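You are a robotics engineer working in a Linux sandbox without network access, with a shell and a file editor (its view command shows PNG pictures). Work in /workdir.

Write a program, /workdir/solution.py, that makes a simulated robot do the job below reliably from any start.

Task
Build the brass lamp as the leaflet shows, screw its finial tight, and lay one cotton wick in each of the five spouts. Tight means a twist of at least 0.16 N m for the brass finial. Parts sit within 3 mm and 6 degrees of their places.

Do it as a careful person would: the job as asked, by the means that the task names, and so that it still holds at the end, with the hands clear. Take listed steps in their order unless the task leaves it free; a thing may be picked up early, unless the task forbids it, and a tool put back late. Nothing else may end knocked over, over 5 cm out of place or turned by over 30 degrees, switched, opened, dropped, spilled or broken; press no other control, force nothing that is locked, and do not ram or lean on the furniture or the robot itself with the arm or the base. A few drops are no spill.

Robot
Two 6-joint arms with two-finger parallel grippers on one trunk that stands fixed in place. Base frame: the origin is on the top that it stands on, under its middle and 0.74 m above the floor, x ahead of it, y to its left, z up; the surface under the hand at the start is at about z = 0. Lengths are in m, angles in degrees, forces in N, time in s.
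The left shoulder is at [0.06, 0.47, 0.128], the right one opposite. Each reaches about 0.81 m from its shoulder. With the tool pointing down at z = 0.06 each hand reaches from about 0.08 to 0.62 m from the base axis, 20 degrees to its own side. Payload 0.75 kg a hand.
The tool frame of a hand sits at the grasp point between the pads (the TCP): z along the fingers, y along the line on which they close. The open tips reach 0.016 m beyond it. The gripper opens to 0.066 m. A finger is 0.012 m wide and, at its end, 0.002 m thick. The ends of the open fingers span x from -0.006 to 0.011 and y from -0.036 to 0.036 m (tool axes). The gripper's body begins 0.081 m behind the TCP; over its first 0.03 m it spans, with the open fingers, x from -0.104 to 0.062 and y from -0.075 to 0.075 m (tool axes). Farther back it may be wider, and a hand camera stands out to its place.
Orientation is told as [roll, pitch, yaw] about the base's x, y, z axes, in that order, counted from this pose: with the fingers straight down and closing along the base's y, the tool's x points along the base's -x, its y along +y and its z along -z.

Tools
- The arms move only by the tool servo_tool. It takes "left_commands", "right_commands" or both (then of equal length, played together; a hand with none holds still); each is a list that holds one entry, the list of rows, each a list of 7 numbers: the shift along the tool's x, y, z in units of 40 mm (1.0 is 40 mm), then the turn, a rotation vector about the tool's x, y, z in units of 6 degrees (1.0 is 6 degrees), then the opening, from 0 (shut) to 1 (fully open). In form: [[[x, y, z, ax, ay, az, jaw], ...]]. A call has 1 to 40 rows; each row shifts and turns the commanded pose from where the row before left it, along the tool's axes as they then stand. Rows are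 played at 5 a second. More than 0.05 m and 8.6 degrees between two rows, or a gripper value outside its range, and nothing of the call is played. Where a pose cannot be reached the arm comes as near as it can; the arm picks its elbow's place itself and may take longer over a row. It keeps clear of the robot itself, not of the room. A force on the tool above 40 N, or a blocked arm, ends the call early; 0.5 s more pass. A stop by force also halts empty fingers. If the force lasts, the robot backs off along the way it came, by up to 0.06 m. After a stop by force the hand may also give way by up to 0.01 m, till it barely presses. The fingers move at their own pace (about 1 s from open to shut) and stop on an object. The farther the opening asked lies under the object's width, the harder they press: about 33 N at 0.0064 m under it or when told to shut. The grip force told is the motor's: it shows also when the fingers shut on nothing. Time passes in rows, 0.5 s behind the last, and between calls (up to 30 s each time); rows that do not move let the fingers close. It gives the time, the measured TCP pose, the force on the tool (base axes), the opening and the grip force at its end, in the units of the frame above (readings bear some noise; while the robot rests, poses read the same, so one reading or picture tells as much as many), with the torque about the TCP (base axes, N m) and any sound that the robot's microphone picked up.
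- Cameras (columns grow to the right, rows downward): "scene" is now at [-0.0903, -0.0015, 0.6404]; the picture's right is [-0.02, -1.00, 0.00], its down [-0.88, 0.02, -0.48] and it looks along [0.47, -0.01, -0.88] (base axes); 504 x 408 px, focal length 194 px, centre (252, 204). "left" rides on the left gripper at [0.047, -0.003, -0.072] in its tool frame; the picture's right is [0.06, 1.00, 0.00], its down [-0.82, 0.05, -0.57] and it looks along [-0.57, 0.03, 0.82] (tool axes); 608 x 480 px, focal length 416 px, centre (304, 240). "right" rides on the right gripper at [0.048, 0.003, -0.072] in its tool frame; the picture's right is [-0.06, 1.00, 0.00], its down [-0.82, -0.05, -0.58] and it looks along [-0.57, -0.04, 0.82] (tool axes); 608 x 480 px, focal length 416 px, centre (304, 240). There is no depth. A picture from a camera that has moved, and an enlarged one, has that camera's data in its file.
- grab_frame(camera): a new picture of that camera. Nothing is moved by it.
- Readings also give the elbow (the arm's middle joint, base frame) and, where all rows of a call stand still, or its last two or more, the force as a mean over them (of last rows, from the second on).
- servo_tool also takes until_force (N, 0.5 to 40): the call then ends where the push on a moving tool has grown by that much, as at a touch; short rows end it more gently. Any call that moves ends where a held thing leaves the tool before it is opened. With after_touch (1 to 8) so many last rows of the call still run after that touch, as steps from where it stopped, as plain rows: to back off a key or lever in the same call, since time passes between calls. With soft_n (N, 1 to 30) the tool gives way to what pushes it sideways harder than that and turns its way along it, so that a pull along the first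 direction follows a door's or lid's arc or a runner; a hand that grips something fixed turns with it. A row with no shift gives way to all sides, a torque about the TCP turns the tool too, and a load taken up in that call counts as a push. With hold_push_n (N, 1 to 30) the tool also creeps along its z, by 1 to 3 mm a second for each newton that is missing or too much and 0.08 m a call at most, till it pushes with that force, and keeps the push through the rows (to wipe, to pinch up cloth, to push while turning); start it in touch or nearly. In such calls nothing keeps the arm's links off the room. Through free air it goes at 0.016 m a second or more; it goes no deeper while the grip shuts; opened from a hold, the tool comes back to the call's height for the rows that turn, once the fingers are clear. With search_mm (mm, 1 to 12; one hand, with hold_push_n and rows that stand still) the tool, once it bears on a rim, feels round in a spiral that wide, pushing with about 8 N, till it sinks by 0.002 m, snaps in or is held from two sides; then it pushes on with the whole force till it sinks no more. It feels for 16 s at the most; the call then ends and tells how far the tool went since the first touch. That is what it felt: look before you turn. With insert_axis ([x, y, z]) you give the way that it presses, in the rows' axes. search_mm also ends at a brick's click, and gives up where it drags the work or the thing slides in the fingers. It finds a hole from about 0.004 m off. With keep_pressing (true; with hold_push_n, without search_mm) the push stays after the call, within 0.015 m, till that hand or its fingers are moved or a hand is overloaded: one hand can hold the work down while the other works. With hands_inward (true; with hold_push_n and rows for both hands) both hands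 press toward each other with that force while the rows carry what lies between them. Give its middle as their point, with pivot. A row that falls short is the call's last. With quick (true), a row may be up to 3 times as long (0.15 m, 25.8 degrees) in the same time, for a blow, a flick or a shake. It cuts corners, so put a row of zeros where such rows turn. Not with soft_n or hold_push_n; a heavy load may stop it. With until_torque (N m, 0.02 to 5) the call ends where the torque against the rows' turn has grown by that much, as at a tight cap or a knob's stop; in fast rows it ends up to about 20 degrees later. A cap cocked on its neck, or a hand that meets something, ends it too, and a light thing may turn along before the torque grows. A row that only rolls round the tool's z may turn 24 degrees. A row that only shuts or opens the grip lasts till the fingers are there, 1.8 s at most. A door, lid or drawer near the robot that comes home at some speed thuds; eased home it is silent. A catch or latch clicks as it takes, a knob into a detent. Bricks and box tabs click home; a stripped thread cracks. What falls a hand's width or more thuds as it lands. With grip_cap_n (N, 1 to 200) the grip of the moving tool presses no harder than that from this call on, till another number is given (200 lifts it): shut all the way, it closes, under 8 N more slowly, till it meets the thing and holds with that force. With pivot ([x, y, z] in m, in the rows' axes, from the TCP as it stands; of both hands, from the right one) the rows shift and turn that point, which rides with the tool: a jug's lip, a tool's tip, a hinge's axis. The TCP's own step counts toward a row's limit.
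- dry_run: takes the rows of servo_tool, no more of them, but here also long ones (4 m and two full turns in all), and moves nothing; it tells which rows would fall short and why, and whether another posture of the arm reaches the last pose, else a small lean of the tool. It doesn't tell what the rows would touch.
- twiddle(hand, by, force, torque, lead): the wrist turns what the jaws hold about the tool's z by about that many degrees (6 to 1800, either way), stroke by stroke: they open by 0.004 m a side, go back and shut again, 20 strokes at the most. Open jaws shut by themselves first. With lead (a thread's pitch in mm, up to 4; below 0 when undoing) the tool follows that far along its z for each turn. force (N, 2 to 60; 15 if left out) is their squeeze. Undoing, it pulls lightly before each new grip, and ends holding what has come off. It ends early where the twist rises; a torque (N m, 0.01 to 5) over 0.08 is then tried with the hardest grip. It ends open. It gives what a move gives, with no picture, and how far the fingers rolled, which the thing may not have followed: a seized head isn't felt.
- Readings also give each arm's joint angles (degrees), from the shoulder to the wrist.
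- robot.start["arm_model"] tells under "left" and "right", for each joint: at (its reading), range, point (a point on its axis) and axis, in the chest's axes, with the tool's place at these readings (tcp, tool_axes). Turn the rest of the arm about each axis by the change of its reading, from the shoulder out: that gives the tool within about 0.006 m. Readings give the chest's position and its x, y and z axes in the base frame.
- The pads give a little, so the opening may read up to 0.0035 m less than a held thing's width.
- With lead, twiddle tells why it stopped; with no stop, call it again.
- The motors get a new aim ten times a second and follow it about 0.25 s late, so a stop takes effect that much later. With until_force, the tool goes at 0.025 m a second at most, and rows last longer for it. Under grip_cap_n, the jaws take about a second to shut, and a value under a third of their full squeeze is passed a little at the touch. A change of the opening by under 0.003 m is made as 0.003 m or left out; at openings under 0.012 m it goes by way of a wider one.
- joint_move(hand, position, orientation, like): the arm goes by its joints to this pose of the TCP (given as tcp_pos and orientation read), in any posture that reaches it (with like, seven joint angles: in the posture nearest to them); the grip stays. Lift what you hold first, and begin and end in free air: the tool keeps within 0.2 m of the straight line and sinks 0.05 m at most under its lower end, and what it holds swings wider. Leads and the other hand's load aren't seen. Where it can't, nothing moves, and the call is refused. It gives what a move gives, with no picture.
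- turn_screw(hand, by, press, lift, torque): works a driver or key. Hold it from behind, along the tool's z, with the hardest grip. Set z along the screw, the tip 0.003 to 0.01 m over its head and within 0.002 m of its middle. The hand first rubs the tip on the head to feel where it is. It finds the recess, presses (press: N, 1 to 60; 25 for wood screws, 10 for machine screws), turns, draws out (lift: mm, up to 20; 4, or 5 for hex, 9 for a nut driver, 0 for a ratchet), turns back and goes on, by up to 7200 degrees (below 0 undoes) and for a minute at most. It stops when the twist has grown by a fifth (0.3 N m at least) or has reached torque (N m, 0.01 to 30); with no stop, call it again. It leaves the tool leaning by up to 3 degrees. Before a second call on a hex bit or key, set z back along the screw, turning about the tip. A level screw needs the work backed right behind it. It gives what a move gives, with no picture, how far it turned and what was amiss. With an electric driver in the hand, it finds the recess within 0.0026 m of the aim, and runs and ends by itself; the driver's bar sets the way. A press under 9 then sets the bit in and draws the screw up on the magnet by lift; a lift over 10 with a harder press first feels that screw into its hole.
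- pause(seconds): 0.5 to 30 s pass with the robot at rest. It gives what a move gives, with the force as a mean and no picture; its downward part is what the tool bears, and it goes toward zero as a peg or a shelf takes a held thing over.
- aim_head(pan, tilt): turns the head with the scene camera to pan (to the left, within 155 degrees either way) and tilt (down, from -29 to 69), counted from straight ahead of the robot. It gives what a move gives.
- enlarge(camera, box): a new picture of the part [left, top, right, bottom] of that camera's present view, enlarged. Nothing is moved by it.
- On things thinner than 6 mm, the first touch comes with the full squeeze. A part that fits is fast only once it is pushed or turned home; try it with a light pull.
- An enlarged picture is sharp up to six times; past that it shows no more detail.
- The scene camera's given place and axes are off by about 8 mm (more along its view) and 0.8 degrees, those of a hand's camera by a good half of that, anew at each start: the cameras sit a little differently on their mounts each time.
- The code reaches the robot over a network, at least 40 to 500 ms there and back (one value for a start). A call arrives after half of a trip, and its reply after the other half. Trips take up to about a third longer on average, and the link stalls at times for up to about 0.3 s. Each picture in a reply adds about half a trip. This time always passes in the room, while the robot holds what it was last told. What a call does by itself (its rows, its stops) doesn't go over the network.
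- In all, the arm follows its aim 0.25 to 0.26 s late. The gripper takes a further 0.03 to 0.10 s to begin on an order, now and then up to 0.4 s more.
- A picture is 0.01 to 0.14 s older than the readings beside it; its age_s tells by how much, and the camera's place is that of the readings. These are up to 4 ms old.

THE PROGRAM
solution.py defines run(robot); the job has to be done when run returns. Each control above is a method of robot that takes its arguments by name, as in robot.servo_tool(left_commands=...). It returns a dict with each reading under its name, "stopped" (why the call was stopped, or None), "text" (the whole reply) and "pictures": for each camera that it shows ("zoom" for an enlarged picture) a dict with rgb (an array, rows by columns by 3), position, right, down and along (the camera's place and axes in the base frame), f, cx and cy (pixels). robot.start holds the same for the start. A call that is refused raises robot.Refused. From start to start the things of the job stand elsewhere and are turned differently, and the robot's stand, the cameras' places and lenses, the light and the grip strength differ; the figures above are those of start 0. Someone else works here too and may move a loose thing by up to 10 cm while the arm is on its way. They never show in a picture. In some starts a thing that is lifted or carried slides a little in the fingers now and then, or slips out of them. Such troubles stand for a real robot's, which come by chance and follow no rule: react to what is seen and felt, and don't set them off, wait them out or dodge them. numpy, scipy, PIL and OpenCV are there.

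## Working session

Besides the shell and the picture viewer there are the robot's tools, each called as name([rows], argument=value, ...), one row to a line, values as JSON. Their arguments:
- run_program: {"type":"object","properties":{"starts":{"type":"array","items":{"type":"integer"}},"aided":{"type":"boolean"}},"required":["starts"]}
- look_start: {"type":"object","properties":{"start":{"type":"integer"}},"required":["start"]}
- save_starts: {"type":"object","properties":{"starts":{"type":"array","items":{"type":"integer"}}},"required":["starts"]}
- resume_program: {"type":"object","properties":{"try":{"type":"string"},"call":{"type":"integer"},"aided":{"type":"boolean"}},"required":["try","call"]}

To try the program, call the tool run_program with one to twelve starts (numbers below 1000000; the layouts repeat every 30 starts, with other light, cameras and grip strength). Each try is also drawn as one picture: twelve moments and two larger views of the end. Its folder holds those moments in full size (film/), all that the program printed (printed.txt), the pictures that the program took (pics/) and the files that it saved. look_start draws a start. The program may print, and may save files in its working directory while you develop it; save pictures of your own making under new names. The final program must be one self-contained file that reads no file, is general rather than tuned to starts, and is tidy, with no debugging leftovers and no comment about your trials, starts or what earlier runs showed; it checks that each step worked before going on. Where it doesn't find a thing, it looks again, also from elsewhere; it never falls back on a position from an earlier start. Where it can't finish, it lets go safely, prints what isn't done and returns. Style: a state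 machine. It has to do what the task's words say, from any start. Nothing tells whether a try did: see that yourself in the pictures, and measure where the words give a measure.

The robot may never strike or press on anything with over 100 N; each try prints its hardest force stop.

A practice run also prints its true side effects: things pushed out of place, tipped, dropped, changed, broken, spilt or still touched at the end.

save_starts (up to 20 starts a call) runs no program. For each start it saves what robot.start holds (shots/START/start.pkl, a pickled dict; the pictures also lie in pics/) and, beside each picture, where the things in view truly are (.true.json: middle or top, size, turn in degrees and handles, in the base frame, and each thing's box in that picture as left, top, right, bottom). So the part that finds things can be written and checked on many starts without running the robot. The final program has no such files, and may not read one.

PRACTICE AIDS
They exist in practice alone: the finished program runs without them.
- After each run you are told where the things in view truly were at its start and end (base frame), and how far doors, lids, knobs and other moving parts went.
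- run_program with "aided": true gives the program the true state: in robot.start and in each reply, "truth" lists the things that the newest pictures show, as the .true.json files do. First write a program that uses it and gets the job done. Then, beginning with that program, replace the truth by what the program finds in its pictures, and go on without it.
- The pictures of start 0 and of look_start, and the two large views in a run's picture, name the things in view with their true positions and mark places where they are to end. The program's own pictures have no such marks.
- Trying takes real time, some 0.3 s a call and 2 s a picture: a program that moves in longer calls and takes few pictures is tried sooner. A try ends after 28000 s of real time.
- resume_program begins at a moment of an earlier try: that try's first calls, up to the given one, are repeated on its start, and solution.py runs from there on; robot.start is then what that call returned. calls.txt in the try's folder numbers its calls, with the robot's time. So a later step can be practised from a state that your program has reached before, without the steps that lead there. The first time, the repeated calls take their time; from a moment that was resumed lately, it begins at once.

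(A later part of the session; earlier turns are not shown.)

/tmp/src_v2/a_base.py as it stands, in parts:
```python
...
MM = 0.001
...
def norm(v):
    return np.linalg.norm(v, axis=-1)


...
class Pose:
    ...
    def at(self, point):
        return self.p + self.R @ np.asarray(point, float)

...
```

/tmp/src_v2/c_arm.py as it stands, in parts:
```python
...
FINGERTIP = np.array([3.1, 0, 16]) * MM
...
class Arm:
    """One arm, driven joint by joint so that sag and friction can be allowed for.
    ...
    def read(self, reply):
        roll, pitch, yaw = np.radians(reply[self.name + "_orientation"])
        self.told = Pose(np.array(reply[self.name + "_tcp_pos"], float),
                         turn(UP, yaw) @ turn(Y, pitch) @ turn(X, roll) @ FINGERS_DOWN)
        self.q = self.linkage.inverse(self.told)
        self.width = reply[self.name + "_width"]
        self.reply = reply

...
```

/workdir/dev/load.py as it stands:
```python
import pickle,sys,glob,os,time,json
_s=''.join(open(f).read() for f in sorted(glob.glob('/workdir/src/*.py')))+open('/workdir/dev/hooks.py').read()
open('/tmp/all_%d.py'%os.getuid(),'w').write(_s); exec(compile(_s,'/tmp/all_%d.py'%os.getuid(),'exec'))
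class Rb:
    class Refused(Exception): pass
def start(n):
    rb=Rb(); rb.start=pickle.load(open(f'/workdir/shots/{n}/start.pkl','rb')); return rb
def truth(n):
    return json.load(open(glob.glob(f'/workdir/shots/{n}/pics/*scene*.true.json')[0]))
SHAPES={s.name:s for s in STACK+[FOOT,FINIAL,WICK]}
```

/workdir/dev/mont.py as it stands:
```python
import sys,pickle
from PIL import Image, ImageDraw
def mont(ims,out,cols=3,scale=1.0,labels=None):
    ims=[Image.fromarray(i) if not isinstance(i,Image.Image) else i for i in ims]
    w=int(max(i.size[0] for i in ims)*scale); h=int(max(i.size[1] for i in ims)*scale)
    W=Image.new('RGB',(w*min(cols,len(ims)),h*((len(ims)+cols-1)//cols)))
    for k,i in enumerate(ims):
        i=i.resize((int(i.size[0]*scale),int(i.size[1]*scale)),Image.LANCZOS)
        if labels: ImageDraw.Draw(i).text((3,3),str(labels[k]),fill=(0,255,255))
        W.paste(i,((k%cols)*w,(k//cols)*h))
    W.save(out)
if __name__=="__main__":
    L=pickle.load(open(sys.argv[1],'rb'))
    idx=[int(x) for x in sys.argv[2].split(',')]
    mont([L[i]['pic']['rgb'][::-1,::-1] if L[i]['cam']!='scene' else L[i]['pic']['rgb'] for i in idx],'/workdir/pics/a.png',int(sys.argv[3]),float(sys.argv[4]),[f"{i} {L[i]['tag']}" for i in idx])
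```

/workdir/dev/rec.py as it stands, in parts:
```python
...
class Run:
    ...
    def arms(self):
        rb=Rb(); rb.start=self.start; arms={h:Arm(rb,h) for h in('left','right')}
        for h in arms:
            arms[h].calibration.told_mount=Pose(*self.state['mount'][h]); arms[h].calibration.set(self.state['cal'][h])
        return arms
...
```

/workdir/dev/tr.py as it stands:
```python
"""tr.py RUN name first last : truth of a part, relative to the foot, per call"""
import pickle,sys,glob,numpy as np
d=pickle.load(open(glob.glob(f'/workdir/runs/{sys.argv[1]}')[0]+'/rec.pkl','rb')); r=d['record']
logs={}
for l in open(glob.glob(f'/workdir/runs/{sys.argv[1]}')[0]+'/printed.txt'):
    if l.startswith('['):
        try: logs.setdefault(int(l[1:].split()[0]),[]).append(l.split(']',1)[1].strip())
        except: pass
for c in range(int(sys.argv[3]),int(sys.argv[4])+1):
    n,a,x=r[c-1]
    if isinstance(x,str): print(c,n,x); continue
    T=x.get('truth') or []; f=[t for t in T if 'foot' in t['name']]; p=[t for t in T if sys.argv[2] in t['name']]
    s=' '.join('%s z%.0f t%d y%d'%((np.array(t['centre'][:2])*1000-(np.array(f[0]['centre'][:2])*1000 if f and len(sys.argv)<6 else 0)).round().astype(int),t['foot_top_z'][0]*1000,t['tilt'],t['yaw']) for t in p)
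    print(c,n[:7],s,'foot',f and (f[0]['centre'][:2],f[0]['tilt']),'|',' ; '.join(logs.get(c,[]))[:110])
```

```bash
cd /workdir; awk '/plan wick/{f=1} f' runs/015_start7/printed.txt | cut -c1-200 | head -120
```

```text
[421   859] plan wick lay_wick right 2.43 tilt 55.00 goal [ 28.9   65.08 213.73] [ 77.  28.  94. -37.  60.  97.] [ 56.  36.  48.  13.  53. -15.]
[421   859] STATE pick
[423   865] close look [-1.38 -0.68  0.  ] 0.06
[425   870] at grasp [ 0.34 -0.45  0.67]
[426   872] closed 6.00 6.40 33.00
[428   873] in hand 0.52 0.58 77 [ 0.52 -1.58  1.67] [1.01 3.71 1.39] 6.00
[428   873] STATE lay_wick
[430   882] in hand 0.44 0.46 68 [ 0.31 -1.17  1.82] [0.4  3.92 0.54] 6.00
[431   882] dish 0.92 20 [ 0.02 -0.83 -1.13] [-0.05 -0.03 -0.08]
[433   886] wick at [-8.84 -0.44 24.2 ] [-0.31  0.4   0.03] [-8.1, -12.1, -4.7]
[434   886] dish 0.85 24 [-1.03 -2.01  0.47] [ 0.38 -0.16 -0.58]
[435   888] wick at [-3.3   2.09 26.79] [ 1.33 -2.11  3.1 ] [8.2, 13.1, 3.8]
[439   892] STATE choose
[439   892] plan wick lay_wick left 2.82 tilt 80.00 goal [ 70.83  -7.37 213.73] [-72.  48.  53.  10.  77. -72.] [-54.  26.  56.  15.  84. -45.]
[439   892] STATE pick
[442   910] close look [ -0.33 -36.39   0.  ] 0.30
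[442   910] close look [-0.55 -1.24  0.  ] 0.33
[444   915] at grasp [0.66 0.02 0.89]
[445   916] closed 6.00 6.40 32.80
[447   918] in hand 0.54 0.54 70 [-1.59  0.5   3.89] [0.01 2.26 0.1 ] 6.00
[447   918] STATE lay_wick
[449   925] in hand 0.23 0.37 61 [ -1.55   5.51 -16.19] [ -0.77 -31.    -5.66] 6.00
[450   925] dish 0.90 32 [0.68 0.35 0.04] [-0.28  0.39 -0.13]
[453   930] wick at [-9.07 -0.01 24.44] [0.04 0.06 0.19] [-5.9, 8.5, -4.0]
[454   930] dish 0.94 24 [0.3 0.2 0.1] [0.28 0.06 0.25]
[455   933] wick at [ 1.61  1.12 26.54] [-0.37 -1.06 -1.67] [-3.1, 4.3, 1.0]
[459   937] STATE choose
[459   937] plan wick lay_wick left 3.98 tilt 80.00 goal [-14.88  13.37 204.7 ] [-71.  49.  52.   7.  68. -71.] [-52.  23.  59.   0.  98.  -7.]
[459   937] STATE pick
[461   942] close look [ -0.25 -35.83   0.  ] 0.28
[461   942] close look [-0.47 -0.62  0.  ] 0.26
[465   950] at grasp [ 0.81 -3.48  2.6 ]
[466   952] closed 5.20 6.40 33.00
[468   953] in hand 0.46 0.54 67 [-0.83 -4.46  3.72] [0.33 3.45 1.69] 5.20
[468   953] STATE lay_wick
[470   961] in hand 0.21 0.54 69 [-3.25 -4.14  7.31] [ 0.21 -2.98  1.39] 5.20
[471   961] dish 0.52 66 [0.79 0.29 0.77] [-0.15 -0.05 -0.41]
[472   964] wick at [-7.9  -1.35 28.  ] [-0.45  0.39 -0.79] [0.5, -1.8, 3.8]
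[473   964] dish 0.45 67 [ 0.35  0.19 -0.07] [ 0.29 -0.9   0.86]
[474   966] wick at [ 0.98 -0.98 25.66] [ 0.94  0.74 -0.86] [7.0, -7.8, 7.9]
[478   969] STATE choose
[478   969] plan wick lay_wick left 5.00 tilt 60.00 goal [ 14.88 -69.64 213.73] [-80.  55.  44.  30.  69. -88.] [-45.  13.  84. -26.  52.  46.]
[478   969] STATE pick
[480   976] close look [ -0.54 -35.52   0.  ] 0.14
[480   976] close look [-0.84 -0.38  0.  ] 0.27
[484   983] at grasp [ 0.5  -1.31  0.05]
[485   984] closed 5.50 6.40 32.90
[487   986] in hand 0.38 0.52 56 [-6.51 -1.11  7.88] [-0.19 -0.99 -0.32] 5.20
[487   986] STATE lay_wick
[489   994] in hand 0.26 0.20 75 [-0.03 -0.68 -1.16] [ 1.85 -2.77  3.13] 5.20
[490   994] dish 0.41 47 [ 3.2  -1.49 -1.17] [ 0.39 -0.48  1.18]
[493  1000] wick at [-5.43 -0.25 27.97] [-1.42  2.62 -3.97] [-3.6, 3.2, -3.0]
[494  1000] dish 0.40 43 [-0.24 -1.26 -0.35] [ 0.03 -0.26  0.94]
[495  1002] wick at [ 0.44  1.23 27.92] [-1.55  1.43 -0.98] [3.9, -0.6, 9.9]
[499  1005] STATE choose
[499  1005] plan wick lay_wick left 7.79 tilt 60.00 goal [-17.31 -10.02 204.7 ] [-79.  58.  40.  30.  61. -91.] [-63.  31.  49.  21. 101. -87.]
[499  1005] STATE pick
[501  1013] close look [-1.06  0.22  0.  ] 0.31
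[505  1021] at grasp [-0.5  -2.05 -0.24]
[506  1022] closed 5.20 6.40 33.40
[508  1024] in hand 0.42 0.48 65 [-0.44 -2.26  2.15] [0.18 3.09 0.32] 5.20
[508  1024] STATE lay_wick
[510  1029] in hand 0.41 0.44 64 [ 0.27 -2.31  2.69] [0.18 2.46 0.32] 5.20
[511  1029] dish 0.43 97 [-0.5   0.21 -0.22] [ 0.05 -0.01  0.43]
[514  1035] wick at [-4.24 -3.56 26.96] [-1.01  1.65 -3.71] [-4.8, 10.5, -5.5]
[515  1035] dish 0.40 90 [-1.1  -0.19  1.32] [-0.45  0.01  1.32]
[516  1037] wick at [-1.54 -0.72 25.51] [0.59 0.55 1.61] [2.6, -6.5, 1.3]
[520  1041] STATE choose
[520  1041] plan finial set_down right 5.12 tilt 65.00 goal [-125.49   88.73 -206.  ] [57. 40. 70. 32. 81. 40.] [ 82.  48.  75. -85.  41. 108.]
[520  1041] STATE pick
[522  1049] close look 0.78 [ 1.  -1.7  1.1] [ 0.04 -0.52  0.94]
[524  1053] at grasp [ 0.7  -0.82 -0.12]
[525  1055] closed 23.10 23.60 33.00
[527  1056] in hand 0.75 0.75 108 [-0.55 -1.27  1.67] [ 0.44 -1.45 -0.94] 23.10
[527  1056] STATE set_down
[530  1070] in hand 0.79 0.79 108 [-0.05 -0.18  0.05] [ 0.08  0.01 -0.16] 23.10
[534  1078] STATE choose
[534  1078] plan finial start_finial left 1.35 tilt 10.00 goal [ 0.  0. 11.] [-56.   6. 123.  -3.  42.  19.] [-51.  25.  51.   0.  95.   1.]
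[534  1078] STATE pick
[537  1093] close look 0.72 [ 0.48 -0.27  0.62] [ 0.2   0.56 -0.46]
[539  1098] at grasp [ 0.35 -0.28  1.1 ]
[540  1100] closed 23.40 23.60 32.90
[542  1101] in hand 0.20 0.52 108 [14.93 -1.37  7.65] [ 4.5  69.49 -0.49] 22.60
[542  1101] STATE start_finial
[544  1109] in hand 0.40 0.37 106 [ 0.92  0.29 -2.24] [-0.04  1.23  0.67] 22.60
Setback: the left arm can't go straight there
[544  1109] STATE recover
[545  1111] STATE put_back
[550  1128] STATE survey
[555  1133] foot again 0.71 63 [ 0.42 -0.29 -0.08]
[555  1133]    foot [384.64  56.16  28.  ] 0.00 0.00
[555  1133]    finial [260.48 144.22  42.99] 0.46 0.95
[555  1133] STATE calibrate_arms
[555  1133] STATE choose
[555  1133] plan finial start_finial left 4.41 tilt 10.00 goal [ 0.  0. 11.] [-56.   7. 123.  -3.  41.  18.] [-51.  25.  51.   0.  95.   4.]
[555  1133] STATE pick
[557  1142] close look 0.73 [ 0.25 -1.36  0.7 ] [0.25 0.6  1.92]
[559  1146] at grasp [ 0.49  0.03 -0.8 ]
[560  1148] closed 22.90 23.60 33.10
[562  1150] in hand 0.70 0.69 99 [ 0.06  0.51 -0.94] [ 0.21 -2.15 -0.03] 22.90
[562  1150] STATE start_finial
[564  1158] in hand 0.61 0.61 99 [-0.3  -0.02  1.23] [ 0.07  2.06 -0.01] 22.90
[566  1160]   sight left sup 0.44 n 76 rod -1.10 0.228 miss -0.04 (model -1.11) lean -0.1 (-0.1) dz 0.8 [-0.77 -0.64]
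[568  1165]   sight right sup 0.64 n 50 rod 0.40 0.296 miss -2.68 (model -2.12) lean 0.5 (-0.5) dz -0.4 [ 0.84 -0.55]
[568  1165] aligned [ 0.52 -1.03  0.  ] (array([-0.06,  1.  ,  0.  ]), 0.00029715826283720806) lean [ 0.47 -0.06]
[570  1169]    pressed [-0.46  0.06 -1.17] [6.8, -9.8, 4.9] [0.21, 0.09, 0.01] w 22.9 [([0.377, 0.077, 0.258], 134.0, 1, 0.29)] [([0.377, 0.077, 0.12], 90.0, 0, 0.229)]
[572  1172]    turned back [ 0.89  0.42 -3.34] [-10.4, 15.7, -8.8] [-0.05, -0.06, -0.07] w 22.6 [([0.379, 0.078, 0.256], -151.0, 5, 0.288)] [([0.377, 0.077, 0.12], 90.0, 0, 0.229)]
[574  1175]    turned on [-1.24 -0.9  -5.2 ] [-13.1, 12.4, -9.2] [-0.08, -0.18, 0.09] w 22.6 [([0.377, 0.077, 0.254], 45.0, 0, 0.285)] [([0.377, 0.077, 0.12], 90.0, 0, 0.229)]
[576  1177]    pulled [-0.36 -1.3  -4.87] [-13.7, 13.5, -12.3] [-0.32, -0.3, 0.01] w 22.6 [([0.378, 0.076, 0.255], 45.0, 0, 0.286)] [([0.378, 0.076, 0.121], 90.0, 0, 0.23)]
[580  1180]    let go [ 0.37 -1.22  6.53] [11.6, -12.6, 6.7] [0.13, 0.11, 0.01] w 39.5 [([0.377, 0.077, 0.254], 45.0, 0, 0.285)] [([0.377, 0.077, 0.12], 90.0, 0, 0.229)]
[580  1180] STATE screw
[581  1180]   finial seen 0.20 100 [ 1.55  1.57 -0.57] z 228.0 [ 0.52 -1.03  0.  ]
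[583  1186]    closed [ 2.3  -1.46  5.36] [-1.6, 3.0, 4.7] [-0.16, -0.06, -0.07] w 23.4 [([0.379, 0.074, 0.255], 45.0, 1, 0.286)] [([0.378, 0.076, 0.121], 90.0, 1, 0.23)]
[584  1188]    turned 165 [-0.93 -1.4   4.38] [-13.8, 11.8, -11.8] [-0.23, -0.19, 0.09] w 23.4 [([0.378, 0.076, 0.254], -120.0, 0, 0.285)] [([0.378, 0.076, 0.12], 90.0, 0, 0.229)]
[585  1191] STATE screw
[586  1191]   finial seen 0.20 99 [ 1.58  1.13 -0.99] z 227.5 [ 0.52 -1.03  0.  ]
[588  1196]    closed [1.05 0.03 8.8 ] [-9.0, 13.3, 0.6] [0.03, -0.19, 0.0] w 22.4 [([0.378, 0.076, 0.254], -120.0, 0, 0.285)] [([0.378, 0.076, 0.12], 90.0, 0, 0.229)]
[589  1198]    turned 329 [-0.96 -1.35  8.39] [-10.9, 10.0, 0.7] [-0.15, -0.21, 0.11] w 22.1 [([0.378, 0.076, 0.253], 78.0, 0, 0.285)] [([0.378, 0.076, 0.12], 90.0, 0, 0.229)]
[590  1200] STATE screw
[591  1200]   finial seen 0.59 97 [ 1.45  0.34 -2.86] z 227.1 [ 0.52 -1.03  0.  ]
```

```bash
cd /workdir; cat > dev/wk.py <<'EOF'
"""wk.py RUNFOLDER [call] : wicks relative to the dish from the truth"""
import pickle,sys,glob,numpy as np
def show(T):
    dish=[t for t in T if 'dish' in t['name'].lower() or 'oil' in t['name']]
    f=[t for t in T if 'foot' in t['name']]
    if not f: return
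    c=np.array(f[0]['centre'][:2])
    print('  dish',[(d['yaw'],d['tilt']) for d in dish],'foot',f[0]['yaw'],f[0]['centre'])
    for t in T:
        if 'wick' in t['name']:
            v=(np.array(t['centre'][:2])-c)*1000
            if np.linalg.norm(v)<90: print('   r %.1f az %.1f yaw %s tilt %s z %s'%(np.linalg.norm(v),np.degrees(np.arctan2(v[1],v[0])),t['yaw'],t['tilt'],t['foot_top_z']),t.get('size'))
if __name__=='__main__':
    d=pickle.load(open(glob.glob(f'/workdir/runs/{sys.argv[1]}')[0]+'/rec.pkl','rb')); r=d['record']
    for c in sys.argv[2:]:
        T=r[int(c)-1][2].get('truth') or []; print(c,[t['name'] for t in T][:3]); show(T)
EOF
python dev/wk.py 015_start7 439 459 478 499 520 552 1249;  python dev/wk.py 015_start4 399 419 438 458 478 651; python - <<'EOF'
import pickle
d=pickle.load(open('/workdir/runs/015_start4/rec.pkl','rb'))
for t in d['record'][650][2]['truth']: print(t)
EOF
```

```text
439 ['brass lamp foot', 'brass bell piece', 'brass large collar']
  dish [(-6.0, 0)] foot 90.0 [0.377, 0.077, 0.12]
   r 42.9 az 62.2 yaw 69.0 tilt 10 z [0.2, 0.215] [0.052, 0.007, 0.006]
459 ['brass lamp foot', 'brass bell piece', 'brass large collar']
  dish [(-7.0, 0)] foot 90.0 [0.377, 0.077, 0.12]
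   r 42.9 az 62.2 yaw 68.0 tilt 10 z [0.2, 0.215] [0.052, 0.007, 0.006]
   r 45.3 az -6.3 yaw -6.0 tilt 11 z [0.2, 0.216] [0.052, 0.007, 0.006]
478 ['brass lamp foot', 'brass bell piece', 'brass large collar']
  dish [(-5.0, 0)] foot 90.0 [0.377, 0.077, 0.12]
   r 43.4 az 64.0 yaw 69.0 tilt 10 z [0.2, 0.215] [0.052, 0.007, 0.006]
   r 44.2 az -5.2 yaw -4.0 tilt 11 z [0.2, 0.216] [0.052, 0.007, 0.006]
   r 43.9 az 138.7 yaw -43.0 tilt 10 z [0.2, 0.216] [0.052, 0.007, 0.006]
499 ['brass lamp foot', 'brass bell piece', 'brass large collar']
  dish [(-5.0, 0)] foot 90.0 [0.377, 0.077, 0.12]
   r 43.0 az 65.2 yaw 70.0 tilt 10 z [0.2, 0.215] [0.052, 0.007, 0.006]
   r 44.0 az -2.6 yaw -4.0 tilt 10 z [0.2, 0.216] [0.052, 0.007, 0.006]
   r 44.7 az 139.5 yaw -42.0 tilt 10 z [0.2, 0.216] [0.052, 0.007, 0.006]
   r 45.1 az -77.2 yaw -75.0 tilt 11 z [0.2, 0.216] [0.052, 0.007, 0.006]
520 ['brass lamp foot', 'brass bell piece', 'brass large collar']
  dish [(-5.0, 0)] foot 90.0 [0.377, 0.077, 0.12]
   r 43.0 az 65.2 yaw 70.0 tilt 10 z [0.2, 0.215] [0.052, 0.007, 0.006]
   r 44.0 az -2.6 yaw -4.0 tilt 10 z [0.2, 0.216] [0.052, 0.007, 0.006]
   r 44.7 az 139.5 yaw -42.0 tilt 10 z [0.2, 0.216] [0.052, 0.007, 0.006]
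   r 45.1 az -77.2 yaw -75.0 tilt 11 z [0.2, 0.216] [0.052, 0.007, 0.006]
   r 46.3 az -147.3 yaw 31.0 tilt 33 z [0.199, 0.218] [0.052, 0.007, 0.006]
552 ['brass lamp foot', 'brass bell piece', 'brass large collar']
  dish [(-5.0, 0)] foot 90.0 [0.377, 0.077, 0.12]
   r 42.5 az 63.4 yaw 70.0 tilt 10 z [0.2, 0.215] [0.052, 0.007, 0.006]
   r 44.1 az -3.9 yaw -4.0 tilt 10 z [0.2, 0.216] [0.052, 0.007, 0.006]
   r 41.9 az 139.8 yaw -42.0 tilt 10 z [0.2, 0.215] [0.052, 0.007, 0.006]
   r 46.3 az -76.3 yaw -75.0 tilt 11 z [0.2, 0.216] [0.052, 0.007, 0.006]
   r 44.9 az -147.7 yaw 31.0 tilt 11 z [0.2, 0.216] [0.052, 0.007, 0.006]
1249 ['brass lamp foot', 'brass bell piece', 'brass large collar']
  dish [(-77.0, 0)] foot 17.0 [0.359, 0.092, 0.12]
   r 37.3 az -7.7 yaw 0.0 tilt 9 z [0.2, 0.214] [0.052, 0.007, 0.006]
   r 39.8 az -78.4 yaw -76.0 tilt 9 z [0.2, 0.214] [0.052, 0.007, 0.006]
   r 36.8 az 67.6 yaw -114.0 tilt 9 z [0.2, 0.214] [0.052, 0.007, 0.006]
   r 42.2 az -148.6 yaw -147.0 tilt 10 z [0.2, 0.215] [0.052, 0.007, 0.006]
   r 39.8 az 141.1 yaw -42.0 tilt 9 z [0.2, 0.215] [0.052, 0.007, 0.006]
399 ['brass lamp foot', 'brass bell piece', 'brass large collar']
  dish [(-26.0, 0)] foot 90.0 [0.277, 0.078, 0.12]
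   r 44.6 az 45.9 yaw 46.0 tilt 11 z [0.2, 0.216] [0.052, 0.007, 0.006]
419 ['brass lamp foot', 'brass bell piece', 'brass large collar']
  dish [(-29.0, 0)] foot 90.0 [0.277, 0.078, 0.12]
   r 45.3 az 43.2 yaw 43.0 tilt 11 z [0.2, 0.216] [0.052, 0.007, 0.006]
   r 53.7 az 114.2 yaw -64.0 tilt 9 z [0.202, 0.217] [0.052, 0.007, 0.006]
438 ['brass lamp foot', 'brass bell piece', 'brass large collar']
  dish [(-29.0, 0)] foot 90.0 [0.277, 0.078, 0.12]
   r 45.3 az 43.2 yaw 43.0 tilt 11 z [0.2, 0.216] [0.052, 0.007, 0.006]
   r 53.7 az 114.2 yaw -64.0 tilt 9 z [0.202, 0.217] [0.052, 0.007, 0.006]
   r 46.1 az -29.9 yaw -29.0 tilt 11 z [0.2, 0.217] [0.052, 0.007, 0.006]
458 ['brass lamp foot', 'brass bell piece', 'brass large collar']
  dish [(-28.0, 0)] foot 90.0 [0.277, 0.078, 0.12]
   r 45.3 az 45.0 yaw 44.0 tilt 11 z [0.2, 0.216] [0.052, 0.007, 0.006]
   r 54.1 az 115.1 yaw -62.0 tilt 9 z [0.202, 0.216] [0.052, 0.007, 0.006]
   r 46.5 az -28.2 yaw -28.0 tilt 11 z [0.2, 0.217] [0.052, 0.007, 0.006]
   r 45.5 az -171.2 yaw -173.0 tilt 11 z [0.2, 0.216] [0.052, 0.007, 0.006]
478 ['brass lamp foot', 'brass bell piece', 'brass large collar']
  dish [(-28.0, 0)] foot 90.0 [0.277, 0.078, 0.12]
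   r 45.3 az 45.0 yaw 44.0 tilt 11 z [0.2, 0.216] [0.052, 0.007, 0.006]
   r 54.1 az 115.1 yaw -62.0 tilt 9 z [0.202, 0.216] [0.052, 0.007, 0.006]
   r 46.5 az -28.2 yaw -28.0 tilt 11 z [0.2, 0.217] [0.052, 0.007, 0.006]
   r 45.5 az -171.2 yaw -173.0 tilt 11 z [0.2, 0.216] [0.052, 0.007, 0.006]
   r 47.7 az -99.7 yaw -100.0 tilt 12 z [0.2, 0.217] [0.052, 0.007, 0.006]
651 ['brass lamp foot', 'brass bell piece', 'brass large collar']
  dish [(-45.0, 0)] foot 73.0 [0.263, 0.086, 0.12]
   r 39.4 az 27.2 yaw 28.0 tilt 9 z [0.2, 0.215] [0.052, 0.007, 0.006]
   r 42.4 az 98.1 yaw -79.0 tilt 10 z [0.2, 0.215] [0.052, 0.007, 0.006]
   r 38.9 az -46.0 yaw -46.0 tilt 9 z [0.2, 0.214] [0.052, 0.007, 0.006]
   r 40.3 az 172.9 yaw 170.0 tilt 9 z [0.2, 0.214] [0.052, 0.007, 0.006]
   r 41.6 az -117.2 yaw -117.0 tilt 10 z [0.2, 0.215] [0.052, 0.007, 0.006]
{'name': 'brass lamp foot', 'centre': [0.263, 0.086, 0.12], 'size': [0.132, 0.132, 0.217], 'yaw': 73.0, 'tilt': 0, 'foot_top_z': [0.012, 0.229]}
{'name': 'brass bell piece', 'centre': [0.262, 0.086, 0.06], 'size': [0.052, 0.049, 0.032], 'yaw': 33.0, 'tilt': 0, 'foot_top_z': [0.044, 0.076]}
{'name': 'brass large collar', 'centre': [0.262, 0.086, 0.081], 'size': [0.054, 0.051, 0.011], 'yaw': 28.0, 'tilt': 0, 'foot_top_z': [0.076, 0.087]}
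{'name': 'brass vase piece', 'centre': [0.263, 0.086, 0.109], 'size': [0.038, 0.036, 0.045], 'yaw': 39.0, 'tilt': 0, 'foot_top_z': [0.087, 0.132]}
{'name': 'brass small collar', 'centre': [0.263, 0.085, 0.137], 'size': [0.04, 0.038, 0.011], 'yaw': 139.0, 'tilt': 0, 'foot_top_z': [0.132, 0.143]}
{'name': 'brass stem bead', 'centre': [0.263, 0.085, 0.153], 'size': [0.03, 0.029, 0.02], 'yaw': -105.0, 'tilt': 0, 'foot_top_z': [0.143, 0.163]}
{'name': 'brass flared piece', 'centre': [0.262, 0.086, 0.175], 'size': [0.044, 0.042, 0.025], 'yaw': 63.0, 'tilt': 0, 'foot_top_z': [0.163, 0.188]}
{'name': 'brass top sleeve', 'centre': [0.263, 0.086, 0.209], 'size': [0.023, 0.022, 0.018], 'yaw': -137.0, 'tilt': 0, 'foot_top_z': [0.2, 0.218]}
{'name': 'brass oil dish', 'centre': [0.266, 0.083, 0.2], 'size': [0.129, 0.135, 0.025], 'yaw': -45.0, 'tilt': 0, 'foot_top_z': [0.188, 0.213]}
{'name': 'cotton wick', 'centre': [0.298, 0.104, 0.207], 'size': [0.052, 0.007, 0.006], 'yaw': 28.0, 'tilt': 9, 'foot_top_z': [0.2, 0.215]}
{'name': 'cotton wick', 'centre': [0.257, 0.128, 0.207], 'size': [0.052, 0.007, 0.006], 'yaw': -79.0, 'tilt': 10, 'foot_top_z': [0.2, 0.215]}
{'name': 'cotton wick', 'centre': [0.29, 0.058, 0.207], 'size': [0.052, 0.007, 0.006], 'yaw': -46.0, 'tilt': 9, 'foot_top_z': [0.2, 0.214]}
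{'name': 'cotton wick', 'centre': [0.223, 0.091, 0.207], 'size': [0.052, 0.007, 0.006], 'yaw': 170.0, 'tilt': 9, 'foot_top_z': [0.2, 0.214]}
{'name': 'cotton wick', 'centre': [0.244, 0.049, 0.207], 'size': [0.052, 0.007, 0.006], 'yaw': -117.0, 'tilt': 10, 'foot_top_z': [0.2, 0.215]}
{'name': 'brass finial', 'centre': [0.263, 0.086, 0.249], 'size': [0.024, 0.024, 0.062], 'yaw': 51.0, 'tilt': 0, 'foot_top_z': [0.218, 0.28]}
{'name': 'orange t-shirt', 'centre': [0.53, -0.351, 0.036], 'corners': [[0.432, -0.307, 0.006], [0.601, -0.45, 0.008], [0.631, -0.401, 0.008], [0.483, -0.233, 0.012]], 'top_z': 0.115, 'own_corners': [[0.609, -0.347, 0.005], [0.537, -0.355, 0.005], [0.481, -0.253, 0.005], [0.585, -0.428, 0.005]], 'lies_open': 0.2, 'neck': [0.446, -0.328, 0.009]}
```

```bash
cd /workdir; python dev/rec.py 015_start7 431,434,436,439,450,454,456,459,471,473,475,478 4 0.7
```

```text
(no output)
```

View /workdir/pics/a.png

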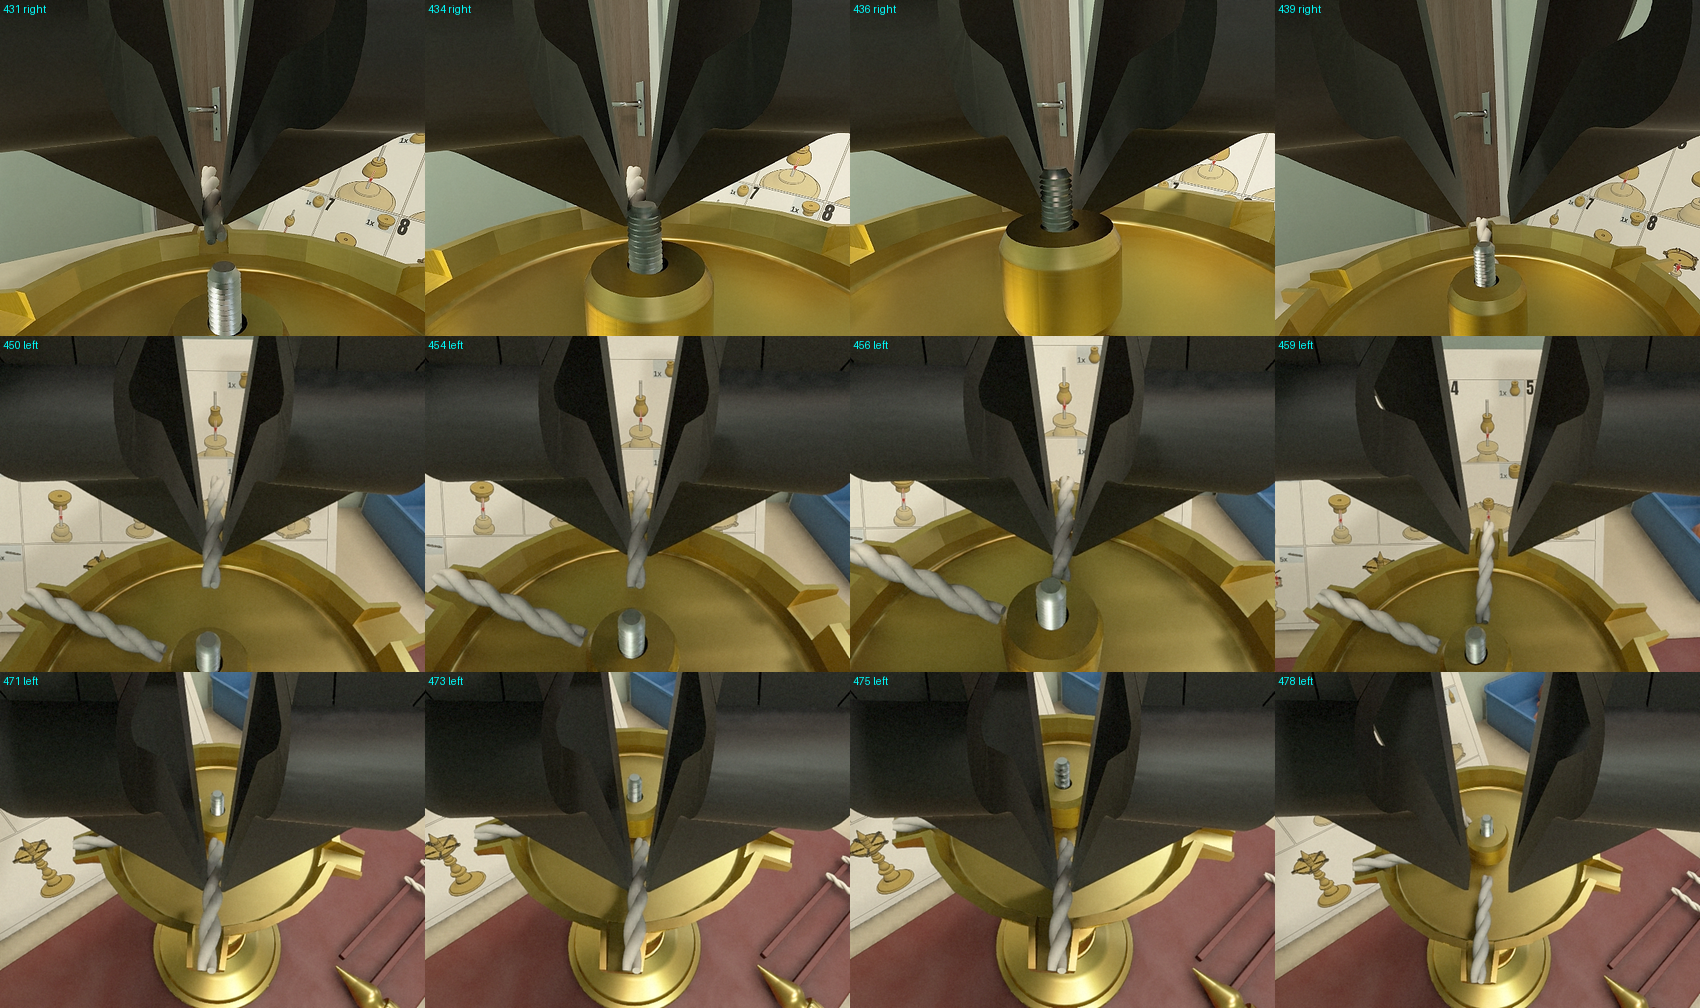

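```bash
cd /workdir; awk '/plan wick/{f=1} f' runs/015_start4/printed.txt | cut -c1-170 | sed -n 15,30p; python dev/tr.py 015_start4 wick 399 419 | cut -c1-220; awk '/plan wick/{f=1} f' runs/015_start1/printed.txt | cut -c1-200 | head -30
```

```text
[397   773] plan wick lay_wick right 1.67 tilt 125.00 goal [ -9.41  17.65 204.7 ] [  61.   33.   87.   28.   81. -127.] [ 60.  38.  47.  37.  73. -59.]
[397   773] STATE pick
[399   782] close look [  0.09 -35.86   0.  ] 0.54
[399   782] close look [ 0.12 -0.56  0.  ] 0.25
[403   789] at grasp [-0.43  0.06  0.99]
[404   790] closed 6.20 6.40 19.60
[406   792] in hand 0.23 0.28 72 [-1.28  0.35 -1.83] [ 0.35 -7.45  0.48] 6.20
[406   792] STATE lay_wick
[409   804] in hand 0.20 0.23 73 [1.38 0.74 1.8 ] [ 2.01 -2.3   2.91] 6.20
[410   804] dish 0.94 24 [-0.93  1.03 -0.71] [-0.18  0.11  0.05]
[412   807] wick at [-8.69  0.44 27.13] [-0.17 -0.53 -0.23] [-6.6, -12.5, -4.5]
[413   807] dish 0.49 54 [-0.93  7.43 -0.78] [-1.57  0.03 -1.61]
[414   809] wick at [-2.57  0.4  25.41] [ 0.12 -1.02  2.45] [-3.7, -7.8, -2.0]
[418   812] STATE choose
[418   812] plan wick lay_wick left 3.59 tilt 75.00 goal [ 64.04 -31.14 213.73] [-84.  51.  46.  15.  84. -84.] [-64.  10.  81.  16.  71. -39.]
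[418   812] STATE pick
399 enlarge [31 32] z200 t11 y46 [-110 -140] z20 t0 y0 [-110 -175] z20 t0 y0 [-110 -245] z20 t0 y0 foot ([0.277, 0.078], 0) | close look [  0.09 -35.86   0.  ] 0.54 ; close look [ 0.12 -0.56  0.  ] 0.25
400 servo_t [31 32] z200 t11 y46 [-110 -140] z20 t0 y0 [-110 -175] z20 t0 y0 [-110 -245] z20 t0 y0 foot ([0.277, 0.078], 0) | 
401 servo_t [31 32] z200 t11 y46 [-110 -140] z20 t0 y0 [-110 -175] z20 t0 y0 [-110 -245] z20 t0 y0 foot ([0.277, 0.078], 0) | 
402 servo_t [31 32] z200 t11 y46 [-110 -140] z20 t0 y0 [-110 -175] z20 t0 y0 [-110 -245] z20 t0 y0 foot ([0.277, 0.078], 0) | 
403 servo_t [31 32] z200 t11 y46 [-110 -140] z20 t0 y0 [-110 -175] z20 t0 y0 [-110 -245] z20 t0 y0 foot ([0.277, 0.078], 0) | at grasp [-0.43  0.06  0.99]
404 servo_t [31 32] z200 t11 y46 [-110 -140] z20 t0 y1 [-110 -175] z20 t0 y0 [-110 -245] z20 t0 y0 foot ([0.277, 0.078], 0) | closed 6.20 6.40 19.60
405 servo_t [31 32] z200 t11 y46 [-110 -140] z60 t0 y1 [-110 -175] z20 t0 y0 [-110 -245] z20 t0 y0 foot ([0.277, 0.078], 0) | 
406 enlarge [31 32] z200 t11 y46 [-110 -140] z60 t0 y1 [-110 -175] z20 t0 y0 [-110 -210] z20 t0 y0 [-110 -245] z20 t0 y0 foot ([0.277, 0.078], 0) | in hand 0.23 0.28 72 [-1.28  0.35 -1.83] [ 0.35 -7.45  0.48] 6.20 ; STAT
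407 servo_t [31 32] z200 t11 y46 [-109 -139] z63 t0 y1 [-110 -175] z20 t0 y0 [-110 -210] z20 t0 y0 [-110 -245] z20 t0 y0 foot ([0.277, 0.078], 0) | 
408 servo_t [31 32] z200 t11 y46 [-18  40] z220 t10 y-62 [-110 -175] z20 t0 y0 [-110 -210] z20 t0 y0 [-110 -245] z20 t0 y0 foot ([0.277, 0.078], 0) | 
409 enlarge [31 32] z200 t11 y46 [-18  40] z220 t10 y-62 [-110 -245] z20 t0 y0 foot ([0.277, 0.078], 0) | in hand 0.20 0.23 73 [1.38 0.74 1.8 ] [ 2.01 -2.3   2.91] 6.20
410 grab_fr [31 32] z200 t11 y46 [-18  40] z220 t10 y-62 foot ([0.277, 0.078], 0) | dish 0.94 24 [-0.93  1.03 -0.71] [-0.18  0.11  0.05]
411 servo_t [31 32] z200 t11 y46 [-23  39] z215 t10 y-62 foot ([0.277, 0.078], 0) | 
412 servo_t [31 32] z200 t11 y46 [-22  41] z210 t10 y-62 foot ([0.277, 0.078], 0) | wick at [-8.69  0.44 27.13] [-0.17 -0.53 -0.23] [-6.6, -12.5, -4.5]
413 grab_fr [31 32] z200 t11 y46 [-22  41] z210 t10 y-62 foot ([0.277, 0.078], 0) | dish 0.49 54 [-0.93  7.43 -0.78] [-1.57  0.03 -1.61]
414 servo_t [33 31] z200 t11 y43 [-22  50] z202 t9 y-63 foot ([0.277, 0.078], 0) | wick at [-2.57  0.4  25.41] [ 0.12 -1.02  2.45] [-3.7, -7.8, -2.0]
415 grab_fr [33 31] z200 t11 y43 [-22  50] z202 t9 y-64 foot ([0.277, 0.078], 0) | 
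416 servo_t [33 31] z200 t10 y43 [-22  50] z202 t8 y-64 foot ([0.277, 0.078], 0) | 
417 servo_t [33 31] z200 t11 y43 [-22  49] z202 t9 y-64 foot ([0.277, 0.078], 0) | 
418 grab_fr [33 31] z200 t11 y43 [-22  49] z202 t9 y-64 foot ([0.277, 0.078], 0) | STATE choose ; plan wick lay_wick left 3.59 tilt 75.00 goal [ 64.04 -31.14 213.73] [-84.  51.  46.  15.  84. -
419 servo_t [33 31] z200 t11 y43 [-22  49] z202 t9 y-64 foot ([0.277, 0.078], 0) | 
[758  1477] plan wick lay_wick left 2.63 tilt 85.00 goal [ -1.3   19.96 204.7 ] [-78.  34.  76.   2.  68. -82.] [-53.  15.  71.  -0.  97.  32.]
[758  1477] STATE pick
[760  1486] close look [ -0.11 -37.4    0.  ] 0.41
[760  1486] close look [-0.62 -2.24  0.  ] 0.45
[764  1494] at grasp [ 0.09 -1.21  5.63]
[765  1496] closed 0.00 6.40 25.80
Setback: the wick isn't in the fingers as it should be
[765  1496] STATE end
```

```bash
cd /workdir; python dev/rec.py 015_start4 | tr ',' '\n' | awk '$1>=378 && $1<=480' | tr '\n' ','; awk '/plan wick/{f=1} f' runs/015_start18/printed.txt | cut -c1-200 | head -40
```

```text
 380, 385, 387, 388, 392, 394, 397, 399, 406, 409, 410, 413, 415, 418, 421, 426, 428, 429, 431, 433, 436, 438, 445, 448, 449, 453, 455, 458, 460, 465, 467, 468, 472, 474, 477, 479,[2328  2916] plan wick lay_wick right 1.59 tilt 90.00 goal [ 27.23  65.8  213.73] [ 63.   6. 122.  -2.  51.  64.] [57. 26. 55.  0. 88. -9.]
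[2328  2916] STATE pick
[2330  2923] close look [-0.68 -0.97  0.  ] 0.38
[2332  2926] at grasp [-1.18 -0.2  -0.04]
[2333  2928] closed 6.00 6.40 32.90
[2335  2930] in hand 0.54 0.57 84 [-2.06  1.42  3.12] [ 0.01 -1.05 -0.44] 6.00
[2335  2930] STATE lay_wick
[2337  2940] in hand 0.04 0.15 64 [-3.87 -2.66 -9.01] [-0.01 32.12  3.02] 6.00
[2338  2940] dish 0.39 28 [-2.1   0.21  0.68] [ 0.05  0.07 -0.  ]
[2341  2944] wick at [-9.94 -0.5  24.08] [-0.32  0.33  1.08] [4.2, 6.5, 1.3]
[2342  2944] dish 0.42 24 [-0.11 -0.26  0.13] [ 0.19  0.09 -6.42]
[2343  2946] wick at [-3.82 -2.29 27.09] [-2.78 -0.45  3.55] [4.8, 9.7, 5.6]
[2347  2949] STATE choose
[2347  2949] plan wick lay_wick right 1.45 tilt 95.00 goal [ 70.99  -5.57 213.73] [  58.    2.  127.    4.   52. -124.] [  55.   27.   53.   -6.   96. -120.]
[2347  2949] STATE pick
[2349  2961] close look [-2.21 -2.02  0.  ] 0.20
[2351  2964] at grasp [0.59 0.69 0.51]
[2352  2966] closed 6.00 6.40 33.30
[2354  2968] in hand 0.32 0.34 81 [ 2.27 -0.79  0.16] [ 0.11 -1.01  1.11] 6.00
[2354  2968] STATE lay_wick
[2356  2983] in hand 0.49 0.52 81 [ 2.05 -1.37  1.26] [-0.01  0.53 -0.13] 6.00
[2357  2983] dish 0.15 84 [-1.78 -0.89 -5.74] [-0.18 -0.69 -1.59]
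Setback: the dish isn't seen well enough
[2357  2983] STATE recover
[2359  2986] STATE put_back
[2364  3002] STATE survey
[2369  3010] foot again 0.42 62 [ -3.72 -15.    -0.01]
[2369  3010]    foot [296.31 -83.69  28.  ] 0.00 0.00
[2369  3010]    wick [ 198.96 -244.21   23.2 ] 90.00 0.00
[2369  3010]    wick [ 199.33 -210.74   23.2 ] 90.00 0.00
[2369  3010]    wick [ 198.31 -314.22   23.2 ] 90.00 0.00
[2369  3010]    wick [ 198.46 -279.23   23.2 ] 90.00 0.00
[2369  3010] STATE calibrate_arms
[2369  3010] STATE choose
[2369  3010] plan wick lay_wick right 1.47 tilt 90.00 goal [ 70.99  -5.57 213.73] [ 60.   1. 129.  -2.  49.  61.] [ 57.  20.  64. -10.  89.  62.]
[2369  3010] STATE pick
[2371  3017] close look [-0.65  0.97  0.  ] 0.07
[2373  3021] at grasp [ 0.33 -0.46 -0.02]
[2374  3022] closed 6.00 6.40 32.70
[2376  3024] in hand 0.48 0.53 83 [-1.54 -1.09  3.05] [-0.   -0.12  0.38] 6.00
```

```bash
cd /workdir; cat dev/load.py; cat > dev/t18.py <<'EOF'
exec(open('/workdir/dev/load.py').read())
np.set_printoptions(precision=2,suppress=True,linewidth=200)
rows=[]
for s in (0,1,2,4,7,11,13,18):
    d=pickle.load(open(f'/workdir/runs/015_start{s}/rec.pkl','rb')); rb=Rb(); rb.start=d['start']; arms={h:Arm(rb,h) for h in('left','right')}
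    L=[]
    for k in d['kept']:
        if k.get('kind')=='move' and k['learning'] and k['call']<800:
            a=arms[k['arm']]; f=a.linkage.forward
            dist=norm(f(k['before']).at(FINGERTIP)-f(k['path'][-1]).at(FINGERTIP)); err=f(k['q']).at(FINGERTIP)-f(k['path'][-1]).at(FINGERTIP)
            rows.append((s,dist/MM,norm(err)/MM,k['still'],len(k['path']),*(np.degrees(k['q']-k['path'][-1]))))
            L.append(np.degrees(k['learnt']))
    L=np.array(L); print(s,'learnt mean',L.mean(0)[0],L.mean(0)[1],'\n   sd',L.std(0)[0],L.std(0)[1])
R=np.array(rows)
for lo,hi in((0,2),(2,4),(4,8),(8,16),(16,40),(40,80),(80,1000)):
    for st in(0,1,2):
        m=(R[:,1]>=lo)&(R[:,1]<hi)&(R[:,3]==st)
        if m.sum()>3: print(lo,hi,'still',st,m.sum(),'err pct',np.percentile(R[m,2],[25,50,75,90,97]),'joint rms',np.sqrt((R[m,5:]**2).mean(0)))
EOF
python dev/t18.py
```

```text
import pickle,sys,glob,os,time,json
_s=''.join(open(f).read() for f in sorted(glob.glob('/workdir/src/*.py')))+open('/workdir/dev/hooks.py').read()
open('/tmp/all_%d.py'%os.getuid(),'w').write(_s); exec(compile(_s,'/tmp/all_%d.py'%os.getuid(),'exec'))
class Rb:
    class Refused(Exception): pass
def start(n):
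    rb=Rb(); rb.start=pickle.load(open(f'/workdir/shots/{n}/start.pkl','rb')); return rb
def truth(n):
    return json.load(open(glob.glob(f'/workdir/shots/{n}/pics/*scene*.true.json')[0]))
SHAPES={s.name:s for s in STACK+[FOOT,FINIAL,WICK]}
0 learnt mean [ 0.04  0.27 -0.02 -0.04  0.08 -0.03] [ 0.01 -0.35 -0.77 -0.05  0.04  0.15] 
   sd [0.08 0.19 0.18 0.1  0.12 0.14] [0.07 0.37 0.34 0.17 0.13 0.18]
1 learnt mean [ 0.03  0.13  0.15 -0.05  0.05 -0.11] [ 0.   -0.65 -0.66  0.12 -0.08  0.16] 
   sd [0.13 0.19 0.2  0.22 0.13 0.17] [0.14 0.34 0.33 0.21 0.19 0.17]
2 learnt mean [-0.07  0.39  0.21 -0.19  0.28 -0.12] [-0.02 -0.61 -1.02  0.14 -0.04  0.12] 
   sd [0.05 0.31 0.11 0.12 0.35 0.12] [0.06 0.31 0.62 0.12 0.1  0.12]
4 learnt mean [ 0.04  0.3   0.1  -0.12  0.07 -0.07] [ 0.   -0.63 -0.84  0.09 -0.1   0.12] 
   sd [0.1  0.24 0.23 0.19 0.18 0.16] [0.1  0.42 0.36 0.16 0.22 0.15]
7 learnt mean [-0.08  0.68 -0.19 -0.14  0.22 -0.25] [-0.   -0.48 -1.27  0.1   0.05  0.03] 
   sd [0.19 0.53 0.45 0.21 0.41 0.27] [0.14 0.4  0.87 0.21 0.3  0.23]
11 learnt mean [ 0.01 -0.86  0.16 -0.27 -0.97 -0.22] [-0.04 -0.64  1.35  0.03 -0.16 -0.16] 
   sd [0.03 1.26 0.1  0.18 1.13 0.11] [0.07 0.46 2.35 0.1  0.12 0.28]
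13 learnt mean [-0.19  0.32 -0.02 -0.2   0.1  -0.16] [-0.1  -0.26 -0.75  0.09  0.01 -0.03] 
   sd [0.32 0.35 0.25 0.3  0.23 0.15] [0.16 0.44 0.34 0.31 0.19 0.25]
18 learnt mean [ 0.03  0.5  -0.14 -0.35  0.11 -0.01] [-0.   -0.32 -0.85  0.06  0.09  0.21] 
   sd [0.11 0.4  0.38 0.24 0.23 0.22] [0.17 0.58 0.49 0.3  0.18 0.21]
0 2 still 1 62 err pct [0.62 0.96 1.32 2.06 2.52] joint rms [0.07 0.24 0.37 0.09 0.25 0.17]
0 2 still 2 37 err pct [ 0.94  1.92  3.34  4.68 10.41] joint rms [0.11 0.4  0.29 0.38 0.28 0.34]
2 4 still 1 125 err pct [0.77 1.07 1.74 2.33 4.27] joint rms [0.1  0.31 0.51 0.12 0.31 0.18]
2 4 still 2 32 err pct [1.46 1.89 4.19 5.32 5.79] joint rms [0.1  0.35 0.51 0.27 0.26 0.29]
4 8 still 1 104 err pct [0.65 1.09 1.6  3.07 4.91] joint rms [0.1  0.44 0.75 0.15 0.44 0.21]
4 8 still 2 58 err pct [1.47 2.64 4.19 5.24 6.16] joint rms [0.12 0.32 0.39 0.31 0.3  0.22]
8 16 still 1 15 err pct [0.83 1.03 1.79 1.99 2.06] joint rms [0.08 0.29 0.48 0.15 0.28 0.22]
8 16 still 2 120 err pct [0.96 1.63 2.77 4.2  5.73] joint rms [0.17 0.28 0.28 0.26 0.25 0.28]
16 40 still 0 67 err pct [1.78 2.54 3.93 6.06 9.31] joint rms [0.1  0.43 0.65 0.31 0.42 0.29]
16 40 still 1 53 err pct [0.83 1.65 2.75 3.67 6.56] joint rms [0.17 0.29 0.32 0.33 0.31 0.28]
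16 40 still 2 15 err pct [1.   1.26 2.3  3.41 3.71] joint rms [0.11 0.23 0.37 0.24 0.33 0.31]
40 80 still 0 83 err pct [1.61 2.6  3.92 5.02 6.39] joint rms [0.15 0.35 0.4  0.33 0.26 0.31]
40 80 still 1 111 err pct [1.28 1.83 2.85 4.   5.25] joint rms [0.16 0.26 0.34 0.3  0.28 0.35]
80 1000 still 1 423 err pct [1.65 2.58 3.83 5.47 7.44] joint rms [0.27 0.44 0.52 0.35 0.32 0.39]
```

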